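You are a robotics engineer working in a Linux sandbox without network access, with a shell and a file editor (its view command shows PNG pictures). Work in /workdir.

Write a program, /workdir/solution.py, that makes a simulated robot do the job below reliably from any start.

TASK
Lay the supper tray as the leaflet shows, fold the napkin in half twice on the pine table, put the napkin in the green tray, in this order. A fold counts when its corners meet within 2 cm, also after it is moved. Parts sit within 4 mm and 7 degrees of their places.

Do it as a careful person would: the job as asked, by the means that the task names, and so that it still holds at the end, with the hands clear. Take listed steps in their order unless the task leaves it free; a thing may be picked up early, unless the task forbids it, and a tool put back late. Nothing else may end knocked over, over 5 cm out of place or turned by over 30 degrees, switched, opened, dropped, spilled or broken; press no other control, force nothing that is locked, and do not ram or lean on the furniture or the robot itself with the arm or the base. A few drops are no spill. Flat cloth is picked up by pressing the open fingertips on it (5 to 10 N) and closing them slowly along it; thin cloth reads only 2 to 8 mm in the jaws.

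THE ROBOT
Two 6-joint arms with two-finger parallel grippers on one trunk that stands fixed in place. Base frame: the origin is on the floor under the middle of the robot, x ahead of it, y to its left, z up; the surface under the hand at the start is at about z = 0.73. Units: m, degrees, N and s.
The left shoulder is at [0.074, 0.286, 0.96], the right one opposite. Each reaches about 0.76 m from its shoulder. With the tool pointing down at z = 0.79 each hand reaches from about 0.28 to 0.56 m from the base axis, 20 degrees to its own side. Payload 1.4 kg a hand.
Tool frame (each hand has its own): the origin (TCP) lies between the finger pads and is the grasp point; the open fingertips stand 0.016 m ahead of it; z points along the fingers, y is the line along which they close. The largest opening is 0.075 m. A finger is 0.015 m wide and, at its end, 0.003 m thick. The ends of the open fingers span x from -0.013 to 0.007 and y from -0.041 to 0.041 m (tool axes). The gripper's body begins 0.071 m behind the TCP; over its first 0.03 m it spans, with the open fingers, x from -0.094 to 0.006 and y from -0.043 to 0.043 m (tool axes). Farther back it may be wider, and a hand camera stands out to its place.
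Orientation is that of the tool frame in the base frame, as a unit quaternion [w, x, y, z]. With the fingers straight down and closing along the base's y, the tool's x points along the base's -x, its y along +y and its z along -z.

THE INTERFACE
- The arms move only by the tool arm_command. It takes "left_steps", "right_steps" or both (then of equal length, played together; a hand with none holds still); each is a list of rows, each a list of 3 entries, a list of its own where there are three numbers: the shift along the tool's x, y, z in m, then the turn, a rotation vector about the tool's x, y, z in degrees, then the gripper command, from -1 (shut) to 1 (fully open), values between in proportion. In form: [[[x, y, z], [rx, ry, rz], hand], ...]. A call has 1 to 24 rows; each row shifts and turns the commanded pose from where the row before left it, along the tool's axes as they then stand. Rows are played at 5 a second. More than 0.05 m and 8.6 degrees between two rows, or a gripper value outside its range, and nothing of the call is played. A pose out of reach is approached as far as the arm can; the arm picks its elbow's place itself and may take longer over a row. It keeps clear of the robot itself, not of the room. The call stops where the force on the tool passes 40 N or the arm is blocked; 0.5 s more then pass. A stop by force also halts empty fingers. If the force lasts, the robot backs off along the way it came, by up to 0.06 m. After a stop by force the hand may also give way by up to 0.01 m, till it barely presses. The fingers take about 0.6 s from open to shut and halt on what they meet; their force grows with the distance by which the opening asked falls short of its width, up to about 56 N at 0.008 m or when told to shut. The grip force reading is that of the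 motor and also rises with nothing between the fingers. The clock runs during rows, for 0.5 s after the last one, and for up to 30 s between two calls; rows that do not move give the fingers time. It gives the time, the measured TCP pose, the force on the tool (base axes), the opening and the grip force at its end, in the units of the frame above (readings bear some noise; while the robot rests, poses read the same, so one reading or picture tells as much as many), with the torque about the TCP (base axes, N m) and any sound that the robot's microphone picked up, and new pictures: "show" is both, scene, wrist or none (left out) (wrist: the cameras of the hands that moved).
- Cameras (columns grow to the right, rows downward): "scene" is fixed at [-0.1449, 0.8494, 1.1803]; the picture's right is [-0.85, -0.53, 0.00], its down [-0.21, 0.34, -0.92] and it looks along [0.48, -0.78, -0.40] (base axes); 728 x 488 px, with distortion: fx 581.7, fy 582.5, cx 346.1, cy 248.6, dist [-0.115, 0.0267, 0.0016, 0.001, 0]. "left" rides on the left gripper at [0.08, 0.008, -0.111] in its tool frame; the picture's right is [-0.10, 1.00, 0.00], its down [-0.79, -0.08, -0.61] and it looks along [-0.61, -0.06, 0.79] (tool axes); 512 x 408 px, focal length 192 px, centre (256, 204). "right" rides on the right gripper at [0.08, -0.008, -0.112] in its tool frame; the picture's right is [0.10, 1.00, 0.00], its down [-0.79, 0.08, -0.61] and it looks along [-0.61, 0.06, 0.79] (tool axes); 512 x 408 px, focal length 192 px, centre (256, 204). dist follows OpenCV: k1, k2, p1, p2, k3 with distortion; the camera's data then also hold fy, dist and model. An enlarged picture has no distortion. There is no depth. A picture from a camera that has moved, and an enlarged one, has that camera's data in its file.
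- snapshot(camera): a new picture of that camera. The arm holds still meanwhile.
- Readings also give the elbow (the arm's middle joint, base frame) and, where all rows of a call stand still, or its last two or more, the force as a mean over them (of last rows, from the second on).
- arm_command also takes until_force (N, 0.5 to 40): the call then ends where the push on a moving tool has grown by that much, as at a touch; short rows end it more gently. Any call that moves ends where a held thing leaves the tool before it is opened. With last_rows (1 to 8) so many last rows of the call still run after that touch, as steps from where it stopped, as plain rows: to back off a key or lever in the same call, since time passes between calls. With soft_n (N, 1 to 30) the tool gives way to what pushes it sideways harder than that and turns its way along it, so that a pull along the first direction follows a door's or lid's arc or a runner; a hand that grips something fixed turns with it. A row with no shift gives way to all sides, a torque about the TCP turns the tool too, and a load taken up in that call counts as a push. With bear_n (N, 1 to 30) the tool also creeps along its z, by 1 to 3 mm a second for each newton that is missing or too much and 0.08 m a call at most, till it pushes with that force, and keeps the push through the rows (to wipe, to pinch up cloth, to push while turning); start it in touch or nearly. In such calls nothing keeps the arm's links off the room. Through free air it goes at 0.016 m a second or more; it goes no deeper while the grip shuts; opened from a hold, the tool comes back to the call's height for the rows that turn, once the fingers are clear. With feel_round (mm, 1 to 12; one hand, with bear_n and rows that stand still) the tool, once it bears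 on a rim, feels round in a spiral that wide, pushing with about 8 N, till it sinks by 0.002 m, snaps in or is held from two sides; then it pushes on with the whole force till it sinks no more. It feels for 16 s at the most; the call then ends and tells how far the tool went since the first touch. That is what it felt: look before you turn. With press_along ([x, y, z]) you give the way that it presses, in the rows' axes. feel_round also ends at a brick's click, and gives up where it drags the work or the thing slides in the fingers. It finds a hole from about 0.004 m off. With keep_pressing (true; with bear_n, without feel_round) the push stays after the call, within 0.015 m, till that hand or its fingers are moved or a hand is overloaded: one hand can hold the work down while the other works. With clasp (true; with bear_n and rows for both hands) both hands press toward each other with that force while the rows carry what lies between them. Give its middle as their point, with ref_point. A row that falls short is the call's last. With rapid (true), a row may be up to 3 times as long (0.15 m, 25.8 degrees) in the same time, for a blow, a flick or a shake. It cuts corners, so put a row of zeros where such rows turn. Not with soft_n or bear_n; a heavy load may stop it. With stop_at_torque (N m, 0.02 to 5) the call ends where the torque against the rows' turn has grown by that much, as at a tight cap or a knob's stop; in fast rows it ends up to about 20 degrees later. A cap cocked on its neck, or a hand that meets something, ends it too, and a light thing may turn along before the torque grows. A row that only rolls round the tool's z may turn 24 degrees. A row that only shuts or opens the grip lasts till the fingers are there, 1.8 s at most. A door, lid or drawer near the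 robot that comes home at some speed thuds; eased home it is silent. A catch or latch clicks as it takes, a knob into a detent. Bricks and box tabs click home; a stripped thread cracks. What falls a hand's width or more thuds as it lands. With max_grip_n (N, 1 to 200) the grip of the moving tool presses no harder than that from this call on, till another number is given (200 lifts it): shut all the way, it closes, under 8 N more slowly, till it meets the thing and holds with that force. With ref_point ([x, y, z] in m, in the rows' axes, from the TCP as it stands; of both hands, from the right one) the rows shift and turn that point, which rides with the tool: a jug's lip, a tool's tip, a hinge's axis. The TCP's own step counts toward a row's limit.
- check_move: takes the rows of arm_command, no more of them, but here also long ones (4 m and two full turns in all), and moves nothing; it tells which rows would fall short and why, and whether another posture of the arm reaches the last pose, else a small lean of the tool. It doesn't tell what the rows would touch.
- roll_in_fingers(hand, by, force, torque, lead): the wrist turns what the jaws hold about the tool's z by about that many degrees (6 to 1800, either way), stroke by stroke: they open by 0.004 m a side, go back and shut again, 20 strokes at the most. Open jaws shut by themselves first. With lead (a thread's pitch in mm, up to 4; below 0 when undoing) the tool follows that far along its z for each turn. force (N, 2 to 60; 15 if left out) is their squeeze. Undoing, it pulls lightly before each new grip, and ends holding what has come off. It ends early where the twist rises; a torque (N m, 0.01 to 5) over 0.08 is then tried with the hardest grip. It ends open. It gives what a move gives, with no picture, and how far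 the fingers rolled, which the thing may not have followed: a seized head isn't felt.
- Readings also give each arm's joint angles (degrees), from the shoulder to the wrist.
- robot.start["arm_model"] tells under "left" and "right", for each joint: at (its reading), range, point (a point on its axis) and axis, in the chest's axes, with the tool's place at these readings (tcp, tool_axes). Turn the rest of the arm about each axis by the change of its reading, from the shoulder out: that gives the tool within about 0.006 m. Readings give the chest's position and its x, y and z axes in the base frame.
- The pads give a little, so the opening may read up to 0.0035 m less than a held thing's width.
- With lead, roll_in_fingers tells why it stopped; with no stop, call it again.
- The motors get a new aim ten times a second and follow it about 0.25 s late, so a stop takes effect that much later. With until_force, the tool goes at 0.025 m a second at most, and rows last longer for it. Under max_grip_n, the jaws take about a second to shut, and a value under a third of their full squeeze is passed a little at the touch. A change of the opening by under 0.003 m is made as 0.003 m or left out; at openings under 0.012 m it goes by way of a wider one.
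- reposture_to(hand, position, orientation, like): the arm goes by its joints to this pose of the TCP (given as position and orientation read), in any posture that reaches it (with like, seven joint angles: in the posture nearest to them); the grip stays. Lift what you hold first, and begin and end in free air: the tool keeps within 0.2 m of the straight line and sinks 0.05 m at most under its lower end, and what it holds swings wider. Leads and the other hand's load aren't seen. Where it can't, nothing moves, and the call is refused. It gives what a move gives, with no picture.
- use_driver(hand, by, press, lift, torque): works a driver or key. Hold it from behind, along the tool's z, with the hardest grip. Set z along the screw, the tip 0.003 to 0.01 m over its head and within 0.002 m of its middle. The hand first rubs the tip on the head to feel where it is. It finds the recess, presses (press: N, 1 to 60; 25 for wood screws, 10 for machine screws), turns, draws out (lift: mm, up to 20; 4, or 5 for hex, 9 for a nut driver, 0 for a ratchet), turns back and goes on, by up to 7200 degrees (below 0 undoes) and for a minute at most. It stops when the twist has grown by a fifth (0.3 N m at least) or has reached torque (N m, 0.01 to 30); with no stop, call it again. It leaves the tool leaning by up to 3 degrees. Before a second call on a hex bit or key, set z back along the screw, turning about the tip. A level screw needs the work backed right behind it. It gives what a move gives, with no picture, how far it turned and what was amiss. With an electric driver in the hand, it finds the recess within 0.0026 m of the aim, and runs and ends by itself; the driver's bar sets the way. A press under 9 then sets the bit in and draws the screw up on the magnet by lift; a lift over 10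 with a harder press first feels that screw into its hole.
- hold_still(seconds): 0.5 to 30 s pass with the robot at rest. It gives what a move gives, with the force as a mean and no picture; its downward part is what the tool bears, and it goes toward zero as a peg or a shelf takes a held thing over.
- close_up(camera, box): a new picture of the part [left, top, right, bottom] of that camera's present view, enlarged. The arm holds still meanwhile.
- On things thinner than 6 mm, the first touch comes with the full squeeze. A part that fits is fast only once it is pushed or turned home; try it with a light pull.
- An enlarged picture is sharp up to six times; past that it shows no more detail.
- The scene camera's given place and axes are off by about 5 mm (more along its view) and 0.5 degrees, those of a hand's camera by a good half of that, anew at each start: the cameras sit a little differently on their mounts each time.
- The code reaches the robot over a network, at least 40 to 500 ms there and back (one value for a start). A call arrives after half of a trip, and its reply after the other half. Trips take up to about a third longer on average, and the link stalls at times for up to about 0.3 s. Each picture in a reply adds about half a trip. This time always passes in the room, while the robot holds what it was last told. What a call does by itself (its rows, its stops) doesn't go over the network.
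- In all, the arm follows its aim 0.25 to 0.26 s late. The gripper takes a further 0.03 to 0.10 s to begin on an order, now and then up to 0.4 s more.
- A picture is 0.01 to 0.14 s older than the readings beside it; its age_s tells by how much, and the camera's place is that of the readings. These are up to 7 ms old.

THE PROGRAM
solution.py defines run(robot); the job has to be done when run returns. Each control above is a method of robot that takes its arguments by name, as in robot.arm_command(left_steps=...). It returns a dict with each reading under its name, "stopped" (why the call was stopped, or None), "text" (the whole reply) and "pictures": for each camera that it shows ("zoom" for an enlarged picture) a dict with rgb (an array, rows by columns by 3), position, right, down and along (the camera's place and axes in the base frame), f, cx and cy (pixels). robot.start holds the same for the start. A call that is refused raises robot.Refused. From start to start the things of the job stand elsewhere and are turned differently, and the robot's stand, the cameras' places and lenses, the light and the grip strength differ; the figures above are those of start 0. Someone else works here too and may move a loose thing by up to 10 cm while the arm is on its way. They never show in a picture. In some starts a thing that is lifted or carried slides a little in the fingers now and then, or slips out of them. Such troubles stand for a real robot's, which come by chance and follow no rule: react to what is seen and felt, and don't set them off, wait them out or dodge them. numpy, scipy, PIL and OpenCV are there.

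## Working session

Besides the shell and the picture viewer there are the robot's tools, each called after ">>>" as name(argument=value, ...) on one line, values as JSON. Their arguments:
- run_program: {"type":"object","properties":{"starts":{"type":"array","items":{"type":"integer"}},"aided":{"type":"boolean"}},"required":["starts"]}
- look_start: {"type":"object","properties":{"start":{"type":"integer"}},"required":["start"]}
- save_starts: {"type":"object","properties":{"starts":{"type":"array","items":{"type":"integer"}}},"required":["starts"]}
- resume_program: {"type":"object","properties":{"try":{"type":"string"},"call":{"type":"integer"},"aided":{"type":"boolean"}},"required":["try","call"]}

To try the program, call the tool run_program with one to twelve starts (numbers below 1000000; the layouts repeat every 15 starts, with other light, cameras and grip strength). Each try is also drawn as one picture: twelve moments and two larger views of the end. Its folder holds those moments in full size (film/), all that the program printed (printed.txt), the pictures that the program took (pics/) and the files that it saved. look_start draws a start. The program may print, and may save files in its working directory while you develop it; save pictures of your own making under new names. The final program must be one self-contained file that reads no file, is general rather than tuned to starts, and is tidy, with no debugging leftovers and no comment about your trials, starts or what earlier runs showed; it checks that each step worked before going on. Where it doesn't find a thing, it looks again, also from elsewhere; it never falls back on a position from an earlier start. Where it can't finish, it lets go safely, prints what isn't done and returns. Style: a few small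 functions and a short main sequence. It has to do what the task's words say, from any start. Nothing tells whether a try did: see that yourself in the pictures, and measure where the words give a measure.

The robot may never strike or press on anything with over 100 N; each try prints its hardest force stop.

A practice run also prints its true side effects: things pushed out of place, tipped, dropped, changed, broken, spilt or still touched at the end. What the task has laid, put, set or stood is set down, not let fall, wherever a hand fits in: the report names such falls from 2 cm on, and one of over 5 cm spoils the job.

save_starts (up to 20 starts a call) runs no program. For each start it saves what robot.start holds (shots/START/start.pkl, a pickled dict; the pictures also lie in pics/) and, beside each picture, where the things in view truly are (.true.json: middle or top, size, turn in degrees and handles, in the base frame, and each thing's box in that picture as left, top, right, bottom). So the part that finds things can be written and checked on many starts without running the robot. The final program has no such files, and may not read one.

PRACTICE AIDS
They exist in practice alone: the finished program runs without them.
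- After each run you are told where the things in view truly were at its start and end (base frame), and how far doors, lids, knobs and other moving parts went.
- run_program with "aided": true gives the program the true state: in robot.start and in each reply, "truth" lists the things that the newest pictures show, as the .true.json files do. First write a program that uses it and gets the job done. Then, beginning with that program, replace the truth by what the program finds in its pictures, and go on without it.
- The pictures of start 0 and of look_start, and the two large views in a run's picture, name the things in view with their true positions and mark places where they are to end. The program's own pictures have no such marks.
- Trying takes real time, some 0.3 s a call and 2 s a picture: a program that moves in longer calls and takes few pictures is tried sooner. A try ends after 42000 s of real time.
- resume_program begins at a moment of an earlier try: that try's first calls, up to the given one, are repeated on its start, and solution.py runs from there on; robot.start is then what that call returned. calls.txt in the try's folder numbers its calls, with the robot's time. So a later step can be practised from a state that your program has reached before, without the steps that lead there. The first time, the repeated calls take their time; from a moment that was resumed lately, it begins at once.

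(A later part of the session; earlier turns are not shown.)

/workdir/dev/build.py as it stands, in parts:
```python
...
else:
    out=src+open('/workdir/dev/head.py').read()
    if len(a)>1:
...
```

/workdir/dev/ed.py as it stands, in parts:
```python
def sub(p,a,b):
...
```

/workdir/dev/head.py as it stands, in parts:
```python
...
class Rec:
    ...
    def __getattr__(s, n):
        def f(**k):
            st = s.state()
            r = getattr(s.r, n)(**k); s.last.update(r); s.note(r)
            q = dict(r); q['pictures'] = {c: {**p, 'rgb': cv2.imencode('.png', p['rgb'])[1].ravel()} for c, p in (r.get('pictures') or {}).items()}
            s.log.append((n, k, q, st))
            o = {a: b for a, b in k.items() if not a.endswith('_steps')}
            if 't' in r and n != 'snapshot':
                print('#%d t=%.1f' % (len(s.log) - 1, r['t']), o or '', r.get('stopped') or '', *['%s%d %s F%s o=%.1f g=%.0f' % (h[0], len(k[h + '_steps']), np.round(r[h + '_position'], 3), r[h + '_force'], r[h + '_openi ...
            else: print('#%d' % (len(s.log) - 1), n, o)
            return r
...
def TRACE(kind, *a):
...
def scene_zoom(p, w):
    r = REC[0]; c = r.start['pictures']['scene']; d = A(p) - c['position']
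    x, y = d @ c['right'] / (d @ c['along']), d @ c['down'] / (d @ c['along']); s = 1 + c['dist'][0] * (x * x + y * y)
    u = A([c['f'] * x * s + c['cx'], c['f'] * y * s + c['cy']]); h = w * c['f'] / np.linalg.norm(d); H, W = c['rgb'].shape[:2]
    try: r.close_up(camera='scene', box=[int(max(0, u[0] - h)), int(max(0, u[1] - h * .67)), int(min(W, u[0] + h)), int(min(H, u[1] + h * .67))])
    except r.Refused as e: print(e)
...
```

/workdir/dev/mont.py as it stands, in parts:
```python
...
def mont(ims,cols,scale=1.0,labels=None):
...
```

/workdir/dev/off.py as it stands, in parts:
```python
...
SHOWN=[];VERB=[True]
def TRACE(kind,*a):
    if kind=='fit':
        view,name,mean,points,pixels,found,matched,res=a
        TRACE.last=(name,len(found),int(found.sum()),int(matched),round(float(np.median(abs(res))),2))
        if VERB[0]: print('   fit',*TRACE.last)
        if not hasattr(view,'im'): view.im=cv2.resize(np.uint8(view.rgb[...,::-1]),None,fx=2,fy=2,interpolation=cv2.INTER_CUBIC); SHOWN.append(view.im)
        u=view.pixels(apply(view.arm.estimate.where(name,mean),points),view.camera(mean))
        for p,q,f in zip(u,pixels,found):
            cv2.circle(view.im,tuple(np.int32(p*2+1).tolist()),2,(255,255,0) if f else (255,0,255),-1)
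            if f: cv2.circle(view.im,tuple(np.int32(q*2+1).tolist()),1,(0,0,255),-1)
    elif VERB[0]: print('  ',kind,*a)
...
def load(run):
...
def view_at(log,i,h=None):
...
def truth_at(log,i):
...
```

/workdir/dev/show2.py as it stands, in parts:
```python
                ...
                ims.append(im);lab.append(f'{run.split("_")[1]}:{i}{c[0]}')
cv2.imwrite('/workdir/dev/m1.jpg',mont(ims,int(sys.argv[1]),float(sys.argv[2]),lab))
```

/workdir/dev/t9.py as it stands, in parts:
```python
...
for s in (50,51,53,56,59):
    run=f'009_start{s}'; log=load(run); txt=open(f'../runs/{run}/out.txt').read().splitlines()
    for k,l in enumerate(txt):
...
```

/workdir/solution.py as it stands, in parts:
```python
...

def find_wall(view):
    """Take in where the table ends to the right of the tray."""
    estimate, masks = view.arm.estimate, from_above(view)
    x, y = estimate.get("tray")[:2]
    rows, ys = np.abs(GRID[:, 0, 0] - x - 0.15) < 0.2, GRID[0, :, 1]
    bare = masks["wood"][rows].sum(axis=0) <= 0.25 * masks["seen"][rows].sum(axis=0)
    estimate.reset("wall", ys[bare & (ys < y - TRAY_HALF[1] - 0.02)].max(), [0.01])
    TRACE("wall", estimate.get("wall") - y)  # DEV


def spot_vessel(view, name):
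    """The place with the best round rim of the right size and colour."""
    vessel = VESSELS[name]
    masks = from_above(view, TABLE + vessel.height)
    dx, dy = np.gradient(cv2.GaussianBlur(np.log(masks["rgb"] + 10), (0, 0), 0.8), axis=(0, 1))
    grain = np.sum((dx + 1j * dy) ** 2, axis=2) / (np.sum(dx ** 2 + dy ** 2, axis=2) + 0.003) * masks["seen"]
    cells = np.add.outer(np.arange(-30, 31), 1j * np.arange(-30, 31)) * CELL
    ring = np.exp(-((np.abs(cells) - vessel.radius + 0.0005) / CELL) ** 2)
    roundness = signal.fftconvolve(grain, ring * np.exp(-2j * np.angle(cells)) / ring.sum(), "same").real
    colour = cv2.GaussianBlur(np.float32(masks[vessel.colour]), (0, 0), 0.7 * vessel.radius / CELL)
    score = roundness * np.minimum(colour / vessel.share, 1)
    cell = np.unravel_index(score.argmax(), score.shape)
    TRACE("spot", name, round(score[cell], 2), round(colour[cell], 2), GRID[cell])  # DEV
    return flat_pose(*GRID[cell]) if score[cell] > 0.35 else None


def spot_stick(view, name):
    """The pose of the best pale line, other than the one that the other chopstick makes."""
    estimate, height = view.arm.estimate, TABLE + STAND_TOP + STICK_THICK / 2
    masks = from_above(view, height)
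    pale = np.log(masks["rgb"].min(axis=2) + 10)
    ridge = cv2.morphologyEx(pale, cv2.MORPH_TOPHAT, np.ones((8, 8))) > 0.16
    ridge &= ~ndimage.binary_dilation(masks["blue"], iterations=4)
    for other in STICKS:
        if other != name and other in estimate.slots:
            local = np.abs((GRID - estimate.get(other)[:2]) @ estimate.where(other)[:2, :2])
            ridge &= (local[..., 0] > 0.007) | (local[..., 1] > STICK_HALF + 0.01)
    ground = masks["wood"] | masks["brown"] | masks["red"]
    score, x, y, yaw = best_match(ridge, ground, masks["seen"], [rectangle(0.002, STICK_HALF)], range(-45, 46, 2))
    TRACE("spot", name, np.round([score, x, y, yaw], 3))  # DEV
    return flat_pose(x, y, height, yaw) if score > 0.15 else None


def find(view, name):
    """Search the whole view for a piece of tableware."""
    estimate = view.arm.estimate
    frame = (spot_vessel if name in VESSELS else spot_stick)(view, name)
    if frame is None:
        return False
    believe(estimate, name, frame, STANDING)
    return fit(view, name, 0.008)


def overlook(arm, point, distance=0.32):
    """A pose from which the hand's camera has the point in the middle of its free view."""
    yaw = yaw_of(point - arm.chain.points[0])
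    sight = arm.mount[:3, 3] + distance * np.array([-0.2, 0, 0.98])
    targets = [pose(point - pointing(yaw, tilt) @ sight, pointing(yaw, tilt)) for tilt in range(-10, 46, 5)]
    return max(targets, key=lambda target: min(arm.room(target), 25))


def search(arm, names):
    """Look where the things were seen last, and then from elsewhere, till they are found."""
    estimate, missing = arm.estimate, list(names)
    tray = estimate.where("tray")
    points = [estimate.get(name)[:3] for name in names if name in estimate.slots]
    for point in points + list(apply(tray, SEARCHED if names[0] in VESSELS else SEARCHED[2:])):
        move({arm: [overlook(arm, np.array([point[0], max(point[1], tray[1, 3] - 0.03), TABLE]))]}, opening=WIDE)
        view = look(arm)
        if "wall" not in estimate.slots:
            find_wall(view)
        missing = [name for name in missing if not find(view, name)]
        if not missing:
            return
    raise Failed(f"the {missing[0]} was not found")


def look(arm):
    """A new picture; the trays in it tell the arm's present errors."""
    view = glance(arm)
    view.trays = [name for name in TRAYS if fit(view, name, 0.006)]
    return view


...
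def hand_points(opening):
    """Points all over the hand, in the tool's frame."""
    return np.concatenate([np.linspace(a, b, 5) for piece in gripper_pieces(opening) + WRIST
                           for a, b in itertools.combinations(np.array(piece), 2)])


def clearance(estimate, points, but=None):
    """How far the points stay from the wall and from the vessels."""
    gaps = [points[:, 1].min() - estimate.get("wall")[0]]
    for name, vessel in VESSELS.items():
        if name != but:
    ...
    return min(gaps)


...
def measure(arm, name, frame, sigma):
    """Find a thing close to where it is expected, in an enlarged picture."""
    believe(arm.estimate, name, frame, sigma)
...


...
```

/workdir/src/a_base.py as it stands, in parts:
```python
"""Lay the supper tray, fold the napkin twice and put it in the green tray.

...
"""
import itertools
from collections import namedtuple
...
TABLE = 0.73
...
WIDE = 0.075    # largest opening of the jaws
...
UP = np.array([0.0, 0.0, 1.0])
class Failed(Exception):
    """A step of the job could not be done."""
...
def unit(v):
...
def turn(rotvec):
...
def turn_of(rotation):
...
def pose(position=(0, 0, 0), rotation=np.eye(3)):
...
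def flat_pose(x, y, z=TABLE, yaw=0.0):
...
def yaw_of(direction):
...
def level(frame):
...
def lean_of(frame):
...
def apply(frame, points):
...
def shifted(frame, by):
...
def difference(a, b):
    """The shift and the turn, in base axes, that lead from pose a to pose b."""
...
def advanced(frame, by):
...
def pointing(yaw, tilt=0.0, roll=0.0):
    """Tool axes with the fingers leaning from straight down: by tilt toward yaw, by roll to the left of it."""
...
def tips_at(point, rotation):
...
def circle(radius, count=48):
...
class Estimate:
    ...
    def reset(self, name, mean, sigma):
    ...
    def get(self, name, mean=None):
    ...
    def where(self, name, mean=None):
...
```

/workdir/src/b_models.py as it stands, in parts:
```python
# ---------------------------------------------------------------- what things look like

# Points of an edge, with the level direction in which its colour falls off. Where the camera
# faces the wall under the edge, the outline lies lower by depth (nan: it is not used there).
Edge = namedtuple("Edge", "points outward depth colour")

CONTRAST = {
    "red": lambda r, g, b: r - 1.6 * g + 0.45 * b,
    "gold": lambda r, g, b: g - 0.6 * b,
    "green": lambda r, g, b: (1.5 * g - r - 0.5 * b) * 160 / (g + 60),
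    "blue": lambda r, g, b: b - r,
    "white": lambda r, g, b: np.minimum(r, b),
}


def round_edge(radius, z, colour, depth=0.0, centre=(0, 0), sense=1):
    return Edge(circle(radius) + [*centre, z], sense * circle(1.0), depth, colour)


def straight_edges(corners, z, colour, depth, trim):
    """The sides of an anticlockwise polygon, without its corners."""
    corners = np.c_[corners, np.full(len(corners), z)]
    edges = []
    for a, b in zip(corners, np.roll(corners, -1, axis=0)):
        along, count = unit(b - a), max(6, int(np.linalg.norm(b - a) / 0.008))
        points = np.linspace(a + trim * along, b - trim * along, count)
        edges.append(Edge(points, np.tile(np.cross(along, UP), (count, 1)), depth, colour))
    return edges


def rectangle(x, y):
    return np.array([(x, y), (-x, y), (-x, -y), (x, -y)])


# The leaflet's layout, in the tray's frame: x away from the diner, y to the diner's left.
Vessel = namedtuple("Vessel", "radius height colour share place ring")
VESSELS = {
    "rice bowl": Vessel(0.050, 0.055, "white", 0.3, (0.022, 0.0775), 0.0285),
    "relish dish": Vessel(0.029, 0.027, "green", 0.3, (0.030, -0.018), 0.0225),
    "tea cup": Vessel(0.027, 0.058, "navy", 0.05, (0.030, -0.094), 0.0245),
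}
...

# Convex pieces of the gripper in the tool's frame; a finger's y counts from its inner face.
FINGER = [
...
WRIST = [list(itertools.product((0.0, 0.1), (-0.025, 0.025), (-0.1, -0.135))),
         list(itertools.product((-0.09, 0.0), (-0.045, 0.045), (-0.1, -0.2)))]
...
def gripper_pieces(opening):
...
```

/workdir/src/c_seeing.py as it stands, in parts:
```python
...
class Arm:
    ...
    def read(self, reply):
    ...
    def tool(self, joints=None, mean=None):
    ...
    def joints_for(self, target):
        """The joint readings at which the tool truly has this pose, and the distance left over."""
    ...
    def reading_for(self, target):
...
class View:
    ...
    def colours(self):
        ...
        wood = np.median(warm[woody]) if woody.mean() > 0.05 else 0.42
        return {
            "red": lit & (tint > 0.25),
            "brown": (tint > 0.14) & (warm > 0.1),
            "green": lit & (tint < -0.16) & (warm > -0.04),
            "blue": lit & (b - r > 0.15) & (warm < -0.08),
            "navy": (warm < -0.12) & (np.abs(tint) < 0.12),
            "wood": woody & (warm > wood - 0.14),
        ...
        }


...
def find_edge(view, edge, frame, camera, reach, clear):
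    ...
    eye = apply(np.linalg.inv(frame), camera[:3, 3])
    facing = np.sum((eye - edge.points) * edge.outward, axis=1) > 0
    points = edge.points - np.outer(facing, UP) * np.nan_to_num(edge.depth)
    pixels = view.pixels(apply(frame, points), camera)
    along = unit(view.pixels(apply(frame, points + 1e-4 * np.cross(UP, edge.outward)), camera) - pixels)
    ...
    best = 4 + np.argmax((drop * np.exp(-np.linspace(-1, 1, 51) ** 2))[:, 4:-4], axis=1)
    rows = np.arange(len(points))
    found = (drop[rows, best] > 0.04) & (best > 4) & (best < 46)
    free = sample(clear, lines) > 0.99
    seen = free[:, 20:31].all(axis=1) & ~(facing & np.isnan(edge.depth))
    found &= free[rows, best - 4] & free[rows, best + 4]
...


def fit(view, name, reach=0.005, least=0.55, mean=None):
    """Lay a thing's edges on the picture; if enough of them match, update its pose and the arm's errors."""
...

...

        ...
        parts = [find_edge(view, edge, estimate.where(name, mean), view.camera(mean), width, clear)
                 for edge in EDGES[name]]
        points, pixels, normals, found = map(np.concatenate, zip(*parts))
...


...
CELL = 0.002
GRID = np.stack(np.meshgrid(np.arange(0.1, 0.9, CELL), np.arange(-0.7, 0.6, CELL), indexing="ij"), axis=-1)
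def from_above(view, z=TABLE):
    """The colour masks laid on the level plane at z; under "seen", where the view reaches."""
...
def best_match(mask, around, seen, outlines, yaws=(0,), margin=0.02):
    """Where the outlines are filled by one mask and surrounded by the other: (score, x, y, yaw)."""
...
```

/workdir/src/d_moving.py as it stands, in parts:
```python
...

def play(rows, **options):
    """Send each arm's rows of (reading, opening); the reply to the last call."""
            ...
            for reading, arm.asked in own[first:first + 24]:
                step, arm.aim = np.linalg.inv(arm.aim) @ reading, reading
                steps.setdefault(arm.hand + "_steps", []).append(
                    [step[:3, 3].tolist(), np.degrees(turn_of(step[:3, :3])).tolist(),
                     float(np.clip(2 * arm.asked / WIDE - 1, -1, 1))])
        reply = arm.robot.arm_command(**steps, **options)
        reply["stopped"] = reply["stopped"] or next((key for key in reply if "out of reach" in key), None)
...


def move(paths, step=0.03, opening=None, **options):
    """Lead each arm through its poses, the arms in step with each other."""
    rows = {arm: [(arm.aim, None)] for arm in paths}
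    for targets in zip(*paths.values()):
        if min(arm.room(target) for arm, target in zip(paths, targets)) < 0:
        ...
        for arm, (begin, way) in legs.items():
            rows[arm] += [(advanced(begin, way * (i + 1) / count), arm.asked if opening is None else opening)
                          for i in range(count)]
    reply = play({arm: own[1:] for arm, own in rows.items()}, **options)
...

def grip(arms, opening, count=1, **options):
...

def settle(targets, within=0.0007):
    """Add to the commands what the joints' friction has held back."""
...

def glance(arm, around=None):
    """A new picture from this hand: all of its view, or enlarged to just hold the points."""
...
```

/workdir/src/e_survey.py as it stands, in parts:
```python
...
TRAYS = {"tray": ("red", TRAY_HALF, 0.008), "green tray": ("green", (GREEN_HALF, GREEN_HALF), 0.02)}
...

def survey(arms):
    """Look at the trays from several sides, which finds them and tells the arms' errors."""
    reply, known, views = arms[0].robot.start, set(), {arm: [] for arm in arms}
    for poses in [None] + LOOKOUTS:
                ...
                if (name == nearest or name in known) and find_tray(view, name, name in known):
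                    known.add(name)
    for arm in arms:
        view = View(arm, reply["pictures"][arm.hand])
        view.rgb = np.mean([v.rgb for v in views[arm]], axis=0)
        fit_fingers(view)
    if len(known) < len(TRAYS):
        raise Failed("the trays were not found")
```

```bash
cd /workdir
python3 - <<'EOF'
import re
p='/workdir/src/b_models.py'; s=open(p).read()
tail=s[s.index('# Convex pieces of the gripper'):]
head='''# ---------------------------------------------------------------- what things look like

# An outline is the outermost of some rows of points, one under the other. Its colour falls off in
# the level direction outward. With top_only it is used only where the topmost row is outermost.
Edge = namedtuple("Edge", "rows outward colour top_only")

CONTRAST = {
    "red": lambda r, g, b: r - 1.6 * g + 0.45 * b,
    "gold": lambda r, g, b: g - 0.6 * b,
    "green": lambda r, g, b: (1.5 * g - r - 0.5 * b) * 160 / (g + 60),
    "navy": lambda r, g, b: b - r,
    "white": lambda r, g, b: np.minimum(r, b),
}


def round_edge(profile, colour, top_only=False, centre=(0, 0), sense=1):
    rows = np.array([circle(radius) + [*centre, z] for radius, z in profile])
    return Edge(rows, sense * circle(1.0), colour, top_only)


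def straight_edges(corners, heights, colour, trim, top_only=False):
    """The sides of an anticlockwise polygon, without its corners."""
    corners, edges = np.pad(corners, ((0, 0), (0, 1))), []
    for a, b in zip(corners, np.roll(corners, -1, axis=0)):
        along, count = unit(b - a), max(6, int(np.linalg.norm(b - a) / 0.008))
        rows = np.array([np.linspace(a + trim * along, b - trim * along, count) + z * UP for z in heights])
        edges.append(Edge(rows, np.tile(np.cross(along, UP), (count, 1)), colour, top_only))
    return edges


def rectangle(x, y):
    return np.array([(x, y), (-x, y), (-x, -y), (x, -y)])


TRAY_HALF, TRAY_FLOOR, REST_TOP = (0.085, 0.1375), 0.005, 0.0195
GREEN_HALF, GREEN_FLOOR, GREEN_RIM = 0.105, 0.005, 0.030
STAND_HALF, STAND_TOP = (0.035, 0.071), 0.0135
STICK_HALF, STICK_THICK = 0.105, 0.007
NAPKIN = 0.322

# Radius and height of the rim, and of the shoulder and the foot below it.
Vessel = namedtuple("Vessel", "radius height below colour ring")
VESSELS = {
    "rice bowl": Vessel(0.0497, 0.0545, [(0.045, 0.023), (0.0243, 0)], "white", 0.0285),
    "relish dish": Vessel(0.0287, 0.0265, [(0.0273, 0.013), (0.0183, 0)], "green", 0.0225),
    "tea cup": Vessel(0.0267, 0.0575, [(0.0255, 0.013), (0.0203, 0)], "navy", 0.0245),
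}
STICKS = ("first chopstick", "second chopstick")

# The leaflet's steps, as places in the tray's frame: x away from the diner, y to the diner's left.
PLACES = {
    "rice bowl": (0.0225, 0.078, TRAY_FLOOR),
    "relish dish": (0.030, -0.018, TRAY_FLOOR),
    "tea cup": (0.030, -0.094, TRAY_FLOOR),
    "first chopstick": (-0.062, 0, REST_TOP + STICK_THICK / 2),
    "second chopstick": (-0.050, 0, REST_TOP + STICK_THICK / 2),
}
# The jaws' opening before a thing is taken, while it is held, and to let it go.
OPENINGS = {"rice bowl": (0.03, 0.005, 0.02), "relish dish": (WIDE, 0.057, 0.068),
            "tea cup": (WIDE, 0.053, 0.066), **dict.fromkeys(STICKS, (0.018, 0.006, 0.0095))}

STICK_SIDES = straight_edges([(0.0024, STICK_HALF), (-0.0024, STICK_HALF), (-0.0035, -STICK_HALF),
                              (0.0035, -STICK_HALF)], (0.003, -0.003), "white", 0.001)
SILHOUETTES = {
    **{name: [round_edge([v[:2], *v.below], v.colour)] for name, v in VESSELS.items()},
    **dict.fromkeys(STICKS, STICK_SIDES + 4 * [STICK_SIDES[2]]),    # the thick end counts as much as a side
}
BODIES = {name: np.concatenate([row for edge in edges for row in edge.rows]) for name, edges in SILHOUETTES.items()}
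# A standing vessel is known by its rim, as its glossy wall mirrors what it stands on.
EDGES = {
    **SILHOUETTES,
    "rice bowl": [round_edge([VESSELS["rice bowl"][:2]], "white")],
    "relish dish": [round_edge([VESSELS["relish dish"][:2]], "green")],
    "tea cup": [SILHOUETTES["tea cup"][0]._replace(top_only=True), round_edge([(0.0235, 0.0575)], "navy", sense=-1)],
    "tray": straight_edges(rectangle(*TRAY_HALF), (0.012, 0.003), "red", 0.016)
    + [round_edge([(v.ring + sense * 0.002, z) for z in (0.009, TRAY_FLOOR)], "gold", True, PLACES[name][:2], sense)
       for name, v in VESSELS.items() for sense in (1, -1)],
    "green tray": straight_edges(rectangle(GREEN_HALF, GREEN_HALF), (GREEN_RIM, 0), "green", 0.02, True),
}

'''
open(p,'w').write(head+tail)
import sys; sys.path.insert(0,'/workdir/dev')
from ed import sub
sub('src/c_seeing.py','''    facing = np.sum((eye - edge.points) * edge.outward, axis=1) > 0
    points = edge.points - np.outer(facing, UP) * np.nan_to_num(edge.depth)
''','''    outermost = np.arctan2(np.sum((edge.rows - eye) * edge.outward, axis=2), eye[2] - edge.rows[..., 2]).argmax(axis=0)
    rows = np.arange(len(outermost))
    points = edge.rows[outermost, rows]
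''')
sub('src/c_seeing.py','''    rows = np.arange(len(points))
''','')
sub('src/c_seeing.py','~(facing & np.isnan(edge.depth))','~(edge.top_only & (outermost > 0))')
sub('src/c_seeing.py','least=0.55, mean=None):','least=0.55, mean=None, edges=EDGES):')
sub('src/c_seeing.py','for edge in EDGES[name]]','for edge in edges[name]]')
sub('src/c_seeing.py','''            "blue": lit & (b - r > 0.15) & (warm < -0.08),
            "navy": (warm < -0.12) & (np.abs(tint) < 0.12),''','''            "blue": blue,
            "navy": (warm < wood - 0.48) & ~ndimage.binary_dilation(blue, iterations=4),''')
sub('src/c_seeing.py','''        return {
            "red"''','''        blue = lit & (warm < wood - 0.55) & (tint < -0.25)
        return {
            "red"''')
sub('src/d_moving.py','''                step, arm.aim = np.linalg.inv(arm.aim) @ reading, reading
                steps.setdefault(arm.hand + "_steps", []).append(
                    [step[:3, 3].tolist(), np.degrees(turn_of(step[:3, :3])).tolist(),
                     float(np.clip(2 * arm.asked / WIDE - 1, -1, 1))])
''','''                steps.setdefault(arm.hand + "_steps", []).append(row(arm.aim, reading, arm.asked))
                arm.aim = reading
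''')
sub('src/d_moving.py','''def play(rows''','''def row(begin, end, opening):
    step = np.linalg.inv(begin) @ end
    return [step[:3, 3].tolist(), np.degrees(turn_of(step[:3, :3])).tolist(),
            float(np.clip(2 * opening / WIDE - 1, -1, 1))]


def allowed(arm, path, opening):
    """Whether the arm can pass through these poses, with a little to spare toward the robot's body."""
    if min(map(arm.room, path)) < 1:
        return False
    readings = [arm.aim] + [arm.reading_for(shifted(target, (-0.005, 0, 0))) for target in path]
    steps = [row(a, b, opening) for a, b in zip(readings, readings[1:])]
    return "fall short" not in arm.robot.check_move(**{arm.hand + "_steps": steps})["text"]


def play(rows''')
sub('src/d_moving.py','''    """Lead each arm through its poses, the arms in step with each other."""
    rows = {arm: [(arm.aim, None)] for arm in paths}
    for targets in zip(*paths.values()):''','''    """Lead each arm through its poses, the arms in step with each other; the opening is for the last leg."""
    rows, stations = {arm: [(arm.aim, None)] for arm in paths}, list(zip(*paths.values()))
    for targets in stations:''')
sub('src/d_moving.py','''            rows[arm] += [(advanced(begin, way * (i + 1) / count), arm.asked if opening is None else opening)
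                          for i in range(count)]''','''            jaws = opening if opening is not None and targets is stations[-1] else arm.asked
            rows[arm] += [(advanced(begin, way * (i + 1) / count), jaws) for i in range(count)]''')
s=open('/workdir/src/d_moving.py').read()
a=s.index('def settle'); b=s.index('def glance')
s=s[:a]+'''def steer(targets):
    """A short move, reckoned from where the hands have got to, which makes up for the joints' friction."""
    errors = {arm: difference(arm.tool(), target) for arm, target in targets.items()}
    count = 1 + int(max(np.linalg.norm(error * [1, 1, 1, 0.1, 0.1, 0.1]) for error in errors.values()) / 0.007)
    reply = play({arm: [(advanced(arm.aim, error * (i + 1) / count), arm.asked) for i in range(count)]
                  for arm, error in errors.items()})
    TRACE("steer", *[np.round(difference(t, a.tool())[:3] * 1e3, 1) for a, t in targets.items()])  # DEV
    if reply["stopped"]:
        raise Failed(f"a move was stopped: {reply['stopped']}")


'''+s[b:]
open('/workdir/src/d_moving.py','w').write(s)
EOF
cat > src/f_finding.py <<'EOF'
# ---------------------------------------------------------------- finding a way

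HOVER = 0.05
CLEAR = TABLE + 0.11    # a hand at this height passes over all that stands on the table


def hand_points(opening):
    """Points all over the hand, in the tool's frame."""
    return np.concatenate([np.linspace(a, b, 5) for piece in gripper_pieces(opening) + WRIST
                           for a, b in itertools.combinations(np.array(piece), 2)])


def clearance(estimate, points, but=None):
    """How far the points stay from the wall and from the vessels."""
    gaps = [points[:, 1].min() - estimate.get("wall")[0]]
    for name in VESSELS.keys() & estimate.slots.keys() - {but}:
        x, y, z = (points - estimate.get(name)[:3]).T
        gaps.append(np.maximum(np.hypot(x, y) - VESSELS[name].radius, z - VESSELS[name].height).min())
    return min(gaps)


def plan_way(arm, begin, end, points, heights, load=None):
    """The lowest, and then the straightest, way on which these points of the tool pass the other things."""
    def gap(frame):
        return clearance(arm.estimate, apply(frame, points), load)

    way = (end - begin)[:3, 3]
    halfway = arm.tool((arm.joints_for(begin)[0] + arm.joints_for(end)[0]) / 2)[:3, :3]
    asides = sorted(np.linspace(-0.12, 0.12, 13), key=abs)
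    for height, aside, share in itertools.product(heights, asides, (0.5, 0.25, 0.75)):
        bend = pose(begin[:3, 3] + share * way + aside * unit(np.cross(UP, way)), halfway)
        if load:
            bend[:3, :3] = advanced(begin, share * difference(begin, end))[:3, :3]
        path = [shifted(frame, height * UP) for frame in (begin, bend, end)]
        needed = min(0.012, gap(path[0]) - 0.002, gap(path[2]) - 0.002)
        if all(gap(advanced(a, part * difference(a, b))) > needed for a, b in zip(path, path[1:])
               for part in np.linspace(0, 1, 9)) and allowed(arm, path, arm.opening):
            TRACE("way", height, share, round(aside, 2), round(needed, 3))  # DEV
            return path
    raise Failed("there is no free way for the hand")


def travel(arm, target, opening):
    """Take the empty hand up, across and down to a pose."""
    begin, end = (shifted(frame, max(0, CLEAR - frame[2, 3]) * UP) for frame in (arm.tool(), target))
    path = plan_way(arm, begin, end, hand_points(max(opening, arm.opening)), (0, -0.02))
    move({arm: path + [target] * (not np.allclose(path[-1], target))}, opening=opening)


def overlook(arm, point, distance=0.32):
    """A pose from which the hand's camera has the point in the middle of its free view."""
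    yaw = yaw_of(point - arm.chain.points[0])
    sight = arm.mount[:3, 3] + distance * np.array([-0.2, 0, 0.98])
    targets = [pose(point - pointing(yaw, tilt) @ sight, pointing(yaw, tilt)) for tilt in range(-10, 46, 5)]
    return max(targets, key=lambda target: min(arm.room(target), 25))


# ---------------------------------------------------------------- finding the tableware

# How uncertain the place and the lean of a thing are.
STANDING = [0.02, 0.02, 0.0005, 0.01, 0.01]
PERCHED = [0.01, 0.01, 0.003, 0.08, 0.08]
# Places to look at, in the tray's frame.
SEARCHED = [(0.17, 0, 0), (0.29, 0, 0), (0, 0.3, 0), (0.2, 0.15, 0), (0, 0.15, 0), (0, 0, 0)]


def place_of(estimate, name):
    return estimate.where("tray") @ pose(PLACES[name])


def spot_vessel(view, name):
    """The place with the best round rim of the right size and colour."""
    vessel = VESSELS[name]
    masks = from_above(view, TABLE + vessel.height)
    dx, dy = np.gradient(cv2.GaussianBlur(np.log(masks["rgb"] + 10), (0, 0), 0.8), axis=(0, 1))
    grain = np.sum((dx + 1j * dy) ** 2, axis=2) / (np.sum(dx ** 2 + dy ** 2, axis=2) + 0.003) * masks["seen"]
    cells = np.add.outer(np.arange(-30, 31), 1j * np.arange(-30, 31)) * CELL
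    ring = np.exp(-((np.abs(cells) - vessel.radius) / CELL) ** 2)
    roundness = signal.fftconvolve(grain, ring * np.exp(-2j * np.angle(cells)) / ring.sum(), "same").real
    colour, napkin = (cv2.GaussianBlur(np.float32(masks[key]), (0, 0), 0.7 * vessel.radius / CELL)
                      for key in (vessel.colour, "blue"))
    reached = np.linalg.norm(GRID - view.arm.chain.points[0, :2], axis=2) < 0.72
    score = roundness * np.minimum(colour / (0.1 if vessel.colour == "navy" else 0.3), 1) * (napkin < 0.2) * reached
    cell = np.unravel_index(score.argmax(), score.shape)
    TRACE("spot", name, round(score[cell], 2), round(colour[cell], 2), GRID[cell])  # DEV
    return flat_pose(*GRID[cell]) if score[cell] > 0.35 else None


def spot_stick(view, name):
    """The pose of the best pale line, other than the one that the other chopstick makes."""
    estimate, height = view.arm.estimate, TABLE + STAND_TOP + STICK_THICK / 2
    masks = from_above(view, height)
    pale = np.log(masks["rgb"].min(axis=2) + 10)
    ridge = cv2.morphologyEx(pale, cv2.MORPH_TOPHAT, np.ones((7, 7))) > 0.16
    ridge &= ~ndimage.binary_closing(masks["blue"], iterations=5)
    for other in set(STICKS) & estimate.slots.keys() - {name}:
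        local = np.abs((GRID - estimate.get(other)[:2]) @ estimate.where(other)[:2, :2])
        ridge &= (local[..., 0] > 0.007) | (local[..., 1] > STICK_HALF + 0.01)
    ground = masks["wood"] | masks["brown"] | masks["red"] | masks["blue"]
    score, x, y, yaw = best_match(ridge, ground, masks["seen"], [rectangle(0.002, STICK_HALF)], range(-50, 51, 2))
    TRACE("spot", name, np.round([score, x, y, yaw], 3))  # DEV
    return flat_pose(x, y, height, yaw) if score > 0.3 else None


def look(arm):
    """A new picture; the trays in it tell the arm's present errors."""
    view = glance(arm)
    view.trays = [name for name in TRAYS if fit(view, name, 0.006)]
    return view


def measure(arm, name, frame, edges=EDGES):
    """Find a thing close to where it is expected, in an enlarged picture."""
    over_tray = np.all(np.abs(apply(np.linalg.inv(arm.estimate.where("tray")), frame[:3, 3])[:2]) < np.add(TRAY_HALF, 0.02))
    if name in VESSELS:
        arm.estimate.put(name, frame, (PERCHED if over_tray else STANDING) + [1e-4])
    else:
        arm.estimate.put(name, frame, [0.02, 0.02, 0.001, 0.015, 1e-4, 0.1])
    view = glance(arm, np.concatenate([apply(frame, BODIES[name]) + margin for margin in circle(0.015, 4)]))
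    return fit(view, name, *((0.008, 0.6) if name in VESSELS else (0.005, 0.72)), edges=edges)


def find(view, name):
    """Search the whole view for a piece of tableware."""
    frame = (spot_vessel if name in VESSELS else spot_stick)(view, name)
    return frame is not None and measure(view.arm, name, frame)


def search(arm, names):
    """Look where the things were seen last, and then from elsewhere, till they are found."""
    estimate, missing = arm.estimate, list(names)
    tray = estimate.where("tray")
    points = [estimate.get(name)[:3] for name in names if name in estimate.slots]
    for x, y, _ in points + list(apply(tray, SEARCHED if names[0] in VESSELS else SEARCHED[2:])):
        travel(arm, overlook(arm, np.array([max(x, 0.28), max(y, tray[1, 3] - 0.03), TABLE])), WIDE)
        view = look(arm)
        missing = [name for name in missing if not find(view, name)]
        if not missing:
            return
    raise Failed(f"the {missing[0]} was not found")


EOF
cat > src/g_laying.py <<'EOF'
# ---------------------------------------------------------------- laying the tray

def holds(name):
    """Ways to hold a thing, as the tilt and the tool's pose in the thing's frame."""
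    if name in STICKS:
        return [(tilt, tips_at(np.array([0, -0.012 * side, -0.003]), pointing(90 * side, tilt)))
                for side in (1, -1) for tilt in (0, -10, 10, -20, 20)]
    vessel, tilts = VESSELS[name], (0, 10, 20, 30, 35, 40, 45, 50)
    if 2 * vessel.radius < WIDE:
        return [(tilt, pose((-0.002, 0, 0.7 * vessel.height + 0.006), pointing(0, tilt))) for tilt in tilts]
    return [(tilt, tips_at(np.array([0.0002 * tilt - 0.005, side * (vessel.radius - 0.005), vessel.height - 0.015]),
                           pointing(0, tilt, -11 * side))) for side in (1, -1) for tilt in tilts]


def plan_grip(arm, name, opening):
    """The tool's poses, in the thing's frame, to take it where it is and to put it on its place."""
    estimate, plans = arm.estimate, []
    # A vessel may be turned about its upright; a chopstick rolls about its length to suit the jaws.
    angles = np.arange(-135, 136, 15) if name in VESSELS else np.arange(0, 26, 5)
    spins = [pose(rotation=turn(np.radians(angle) * np.eye(3)[2 if name in VESSELS else 1])) for angle in angles]
    ends = level(estimate.where(name)), place_of(estimate, name)
    hands = hand_points(opening), hand_points(OPENINGS[name][2])

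    def cost(tool, hand):
        gap = clearance(estimate, apply(tool, hand), name)
        room = min(arm.room(tool), arm.room(shifted(tool, HOVER * UP))) if gap > 0.003 else -1
        return 0.01 / min(gap, 0.02) + 8 / min(room, 35) if room > 2 else np.inf

    @functools.cache
    def free(end, spin, hold):
        return allowed(arm, [ends[end] @ spins[spin] @ holds(name)[hold][1]], opening)

    turning = np.abs(np.subtract.outer(angles, angles)) / 300 if name in VESSELS else np.add.outer(angles, angles) / 30
    for k, (tilt, hold) in enumerate(holds(name)):
        costs = np.add.outer(*([cost(end @ spin @ hold, hand) for spin in spins] for end, hand in zip(ends, hands)))
        plans += [(costs[i, j] + turning[i, j] + abs(tilt) / 50, i, j, k)
                  for i, j in np.argwhere(np.isfinite(costs)) if abs(angles[i] - angles[j]) < 170]
    for _, i, j, k in sorted(plans):
        if free(0, i, k) and free(1, j, k):
            TRACE("plan", name, round(_, 2), "tilt", holds(name)[k][0], "spins", angles[i], angles[j])  # DEV
            return spins[i] @ holds(name)[k][1], spins[j] @ holds(name)[k][1]
    raise Failed(f"the {name} can't be reached")


def holding(arm):
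    return arm.asked < 0.001 < arm.opening


def pick_up(arm, name, hold, opening):
    """Close in on a thing, looking once more just before the fingers reach it, and take it."""
    estimate = arm.estimate

    def above(height):
        return shifted(level(estimate.where(name)) @ hold, height * UP)

    travel(arm, above(HOVER), opening)
    look(arm)
    for heights in ([0.03], [0.012, 0.0]):
        if not measure(arm, name, level(estimate.where(name))):
            raise Failed(f"the {name} is no longer there")
        for height in heights:
            steer({arm: above(height)})
    TRACE("picture", arm, name)  # DEV
    if np.linalg.norm(difference(arm.tool(), above(0))[:3]) > 0.006:
        raise Failed(f"the fingers did not get round the {name}")
    grip([arm], 0.0, 4, max_grip_n=30)
    if not holding(arm):
        raise Failed(f"the fingers missed the {name}")


def set_down(arm, name, hold):
    """Carry a thing to its place, see how it lies in the fingers, and lower it till it all but touches."""
    estimate = arm.estimate
    points = np.r_[hand_points(arm.opening), apply(np.linalg.inv(hold), BODIES[name])]
    path = plan_way(arm, arm.tool(), place_of(estimate, name) @ hold, points, (0.026, 0.045, 0.08), name)
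    move({arm: path[:1]}, step=0.008)
    move({arm: path[1:]}, step=0.02)
    for heights in ([0.02, 0.015], [0.011, 0.008, 0.005, 0.002]):
        look(arm)
        if measure(arm, name, arm.tool() @ np.linalg.inv(hold), SILHOUETTES):
            hold = np.linalg.inv(estimate.where(name)) @ arm.tool()
        TRACE("error", arm, name)  # DEV
        for height in heights:
            steer({arm: shifted(place_of(estimate, name) @ hold, height * UP)})
    TRACE("picture", arm, name)  # DEV
    grip([arm], OPENINGS[name][2], 2)
    steer({arm: shifted(arm.tool(), HOVER * UP)})


def let_go(arm):
    """Lower what the hand holds till it touches down, open the fingers and raise the hand."""
    if holding(arm):
        for _ in range(3):
            grip([arm], 0.0, 20, bear_n=3)
        grip([arm], min(WIDE, arm.opening + 0.012), 2)
    if arm.tool()[2, 3] < CLEAR:
        play({arm: [(shifted(arm.aim, height * UP), arm.asked) for height in np.linspace(0.01, 0.06, 6)]})


def in_place(estimate, name):
    off = np.linalg.inv(place_of(estimate, name)) @ estimate.where(name)
    TRACE("off", name, np.round(off[:3, 3] * 1e3, 1), round(lean_of(off), 1))  # DEV
    if name in VESSELS:    # a vessel that stands level near its ring stands in it
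        return np.linalg.norm(off[:3, 3]) < 0.005 and lean_of(off) < 3.5
    return np.linalg.norm(off[:2, 3]) < 0.0027 and abs(yaw_of(off[:3, 0])) < 4


def lay(arm, name):
    """Put a thing on its place, trying again till it is seen to sit there."""
    estimate, seen = arm.estimate, name in arm.estimate.slots
    for _ in range(6):
        if not seen:
            search(arm, [name])
        if in_place(estimate, name):
            return
        beside = name in STICKS and np.linalg.norm(difference(estimate.where(name), place_of(estimate, name))[:3]) < 0.04
        opening = OPENINGS[name][2 if beside else 0]
        try:
            take, put = plan_grip(arm, name, opening)
            pick_up(arm, name, take, opening)
            set_down(arm, name, put)
            look(arm)
            seen = measure(arm, name, place_of(estimate, name))
        except Failed as trouble:
            print(f"Trying the {name} again: {trouble}")
            let_go(arm)
            seen = False
    raise Failed(f"the {name} is not in its place")


def lay_tray(arm):
    search(arm, list(VESSELS))
    for name in PLACES:
        lay(arm, name)
        TRACE("FINAL")  # DEV
        TRACE("error", arm, name)  # DEV


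EOF
python3 - <<'EOF'
import sys; sys.path.insert(0,'/workdir/dev')
from ed import sub
sub('src/a_base.py','import itertools','import functools\nimport itertools')
sub('src/e_survey.py','''def survey(arms):''','''def find_wall(view):
    """Take in where the table ends to the right of the tray, if this view reaches farthest that way."""
    estimate, masks = view.arm.estimate, from_above(view)
    x, y = estimate.get("tray")[:2]
    rows, ys = np.abs(GRID[:, 0, 0] - x - 0.15) < 0.2, GRID[0, :, 1]
    bare = masks["wood"][rows].sum(axis=0) <= 0.25 * masks["seen"][rows].sum(axis=0)
    wall = ys[bare & (ys < y - TRAY_HALF[1] - 0.02)].max()
    TRACE("wall", wall - y)  # DEV
    return wall - y


def survey(arms):''')
sub('src/e_survey.py','''"""Take in where the table ends to the right of the tray, if this view reaches farthest that way."""''','''"""Where the table ends to the right of the tray, counted from the tray's middle."""''')
sub('src/e_survey.py','''                    known.add(name)
''','''                    known.add(name)
            if nearest == "tray" and "tray" in known:
                walls.append(find_wall(view))
''')
sub('src/e_survey.py','reply, known, views = arms[0].robot.start, set(),','reply, known, walls, views = arms[0].robot.start, set(), [],')
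sub('src/e_survey.py','''        raise Failed("the trays were not found")
''','''        raise Failed("the trays were not found")
    arm.estimate.reset("wall", arm.estimate.get("tray")[1] + np.median(walls), [0.01])
''')
sub('dev/head.py',"            else: print('#%d' % (len(s.log) - 1), n, o)","            elif n == 'check_move': 'fall short' in r['text'] and print('#%d' % (len(s.log) - 1), r['text'][:110])\n            else: print('#%d' % (len(s.log) - 1), n, o)")
EOF
cat > dev/t10.py <<'EOF'
from off import *
VERB[0]=False
rows={}
for s in (45,50,51,53,56,59):
    run=f'009_start{s}'; log=load(run); txt=open(f'../runs/{run}/out.txt').read().splitlines(); last=None
    for k,l in enumerate(txt):
        if l[0]=='#': i=int(l.split()[0][1:])
        if ' spot ' in l:
            name=next(n for n in PLACES if n in l); v=view_at(log,i); VERB[0]=True; print(s,i,end=''); (spot_vessel if name in VESSELS else spot_stick)(v,name); VERB[0]=False
        if 'close_up' in l and 'fit r' in txt[k+1] and txt[k+2].startswith('   ERR'):
            name=next(n for n in PLACES if n in txt[k+1]); v=view_at(log,i); e=v.arm.estimate; T=truth_at(log,i)
            if name in STICKS: continue
            e.put(name,e.where(name),PERCHED+[1e-4]); ok=fit(v,name,.008,.6,edges=SILHOUETTES)
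            if last==name: SHOWN.pop()
            last=name
            tr=T['supper tray']; W=np.linalg.inv(flat_pose(*tr['centre'][:2],TABLE,tr['yaw']+90)); L=np.linalg.inv(e.where('tray'))@e.where(name)
            c=apply(L,[0,0,VESSELS[name].height/2]); t=T[name]
            rows.setdefault(name[-5:],[]).append([s,i,ok,*(c-apply(W,t['centre']))*1e3,lean_of(L),t['tilt'],TRACE.last[1],TRACE.last[3]])
for n,r in rows.items(): print(n); print(np.round(r,1))
cv2.imwrite('m1.jpg',mont(SHOWN,5,.31))
EOF
sed -i 's/tolist()),2,(255,255,0)/tolist()),2 if view.f<250 else 5,(255,255,0)/' dev/off.py; cd dev; python3 t10.py | sed 's/  */ /g'
```

```text
45 7 spot rice bowl 0.85 0.68 [ 0.556 -0.226]
45 7 spot relish dish 0.6 0.63 [ 0.62 -0.394]
45 7 spot tea cup 0.63 0.1 [ 0.5 -0.348]
50 7 spot rice bowl 0.8 0.73 [ 0.552 -0.18 ]
50 7 spot relish dish 0.63 0.58 [ 0.696 -0.254]
50 7 spot tea cup 0.32 0.5 [ 0.636 -0.382]
50 9 spot tea cup 0.7 0.13 [ 0.692 -0.4 ]
50 111 spot first chopstick [ 0.704 0.312 0.014 -16. ]
50 146 spot second chopstick [ 0.694 0.316 0.026 -16. ]
51 7 spot rice bowl 0.83 0.67 [ 0.52 -0.214]
51 7 spot relish dish 0.71 0.59 [ 0.724 -0.374]
51 7 spot tea cup 0.66 0.08 [ 0.5 -0.358]
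51 9 spot tea cup 0.24 0.16 [ 0.532 -0.104]
51 11 spot tea cup 0.28 0.47 [ 0.514 -0.09 ]
51 13 spot tea cup 0.46 0.56 [0.542 0.01 ]
51 15 spot tea cup 0.66 0.11 [ 0.498 -0.356]
51 115 spot first chopstick [ 0.634 0.288 -0.022 6. ]
51 146 spot second chopstick [ 0.629 0.29 -0.028 6. ]
53 7 spot rice bowl 0.77 0.67 [ 0.53 -0.2 ]
53 7 spot relish dish 0.85 0.57 [ 0.446 -0.328]
53 7 spot tea cup 0.53 0.1 [ 0.554 -0.344]
53 103 spot first chopstick [ 0.684 0.234 0.05 -2. ]
53 134 spot second chopstick [ 0.683 0.234 0.05 -2. ]
56 7 spot rice bowl 0.67 0.5 [ 0.57 -0.178]
56 7 spot relish dish 0.78 0.61 [ 0.512 -0.41 ]
56 7 spot tea cup 0.59 0.11 [ 0.516 -0.326]
56 108 spot first chopstick [ 0.608 0.228 0.02 10. ]
59 7 spot rice bowl 0.58 0.33 [ 0.63 -0.488]
59 7 spot relish dish 0.66 0.61 [ 0.62 -0.272]
59 7 spot tea cup 0.8 0.15 [ 0.488 -0.5 ]
59 101 spot first chopstick [ 0.646 0.262 -0.04 24. ]
59 135 spot second chopstick [ 0.56 0.296 -0.024 24. ]
 bowl
[[50. 25. 1. 2.1 0.9 -4.4 1.6 3. 37. 32. ]
 [50. 30. 1. 2.2 1.3 -4.8 2.7 3. 37. 35. ]
 [51. 31. 1. 1.7 -0.6 -3.8 3.6 1. 37. 36. ]
 [51. 38. 1. 1.9 -1. -3.2 2.7 0. 37. 35. ]
 [53. 20. 1. 2.1 1.3 -3.4 3.6 3. 37. 36. ]
 [53. 27. 1. 2.1 1. -4. 2.1 1. 38. 36. ]
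 [56. 27. 1. 2. 0.7 -3.2 2.6 0. 38. 35. ]
 [56. 34. 1. 2. 0.9 -3.6 1.7 1. 38. 35. ]
 [59. 24. 1. 1.4 0.4 -3.5 4.7 2. 38. 36. ]
 [59. 30. 1. 1.2 -0.2 -2.5 3.6 0. 38. 36. ]]
a cup
[[ 50. 94. 1. 0.5 -0.8 -3.8 1.2 0. 35. 33. ]
 [ 50. 98. 1. 1.3 -0.6 -3.2 1.9 0. 35. 33. ]
 [ 51. 98. 0. 0. 3. -3.1 1. 1. 31. 18. ]
 [ 51. 102. 1. 0.1 -2.7 -4.5 4.9 1. 34. 28. ]
 [ 53. 84. 1. 0. 0.9 -3.1 1.5 1. 36. 34. ]
 [ 53. 90. 1. -0.1 1.2 -2.6 1.2 0. 36. 30. ]
 [ 56. 91. 1. 0.9 0.2 -4. 2.6 0. 33. 33. ]
 [ 56. 98. 1. -1.8 -4.8 0.1 1.4 0. 30. 18. ]
 [ 59. 86. 1. 1. 0.8 -3. 2.1 0. 35. 32. ]
 [ 59. 90. 1. 1.1 0.7 -3.3 1.7 0. 35. 34. ]]
 dish
[[51. 65. 1. -1.9 -3.4 -0.8 0.6 1. 26. 22. ]
 [51. 72. 1. 0.5 -0.9 -2.6 1. 1. 29. 27. ]
 [53. 49. 1. 0.1 -0.5 -3.9 2.2 0. 33. 33. ]
 [53. 55. 1. -1. 6.3 1.5 4.9 5. 32. 23. ]
 [56. 60. 1. 0.3 -0.6 -3.8 1.5 0. 35. 35. ]
 [56. 67. 1. -5.7 6.4 1.9 5.4 7. 32. 23. ]
 [59. 56. 1. 0.5 -3.6 -4.4 3.8 4. 32. 32. ]
 [59. 61. 1. 0.6 -2.4 -2.3 6.2 8. 32. 31. ]]
```

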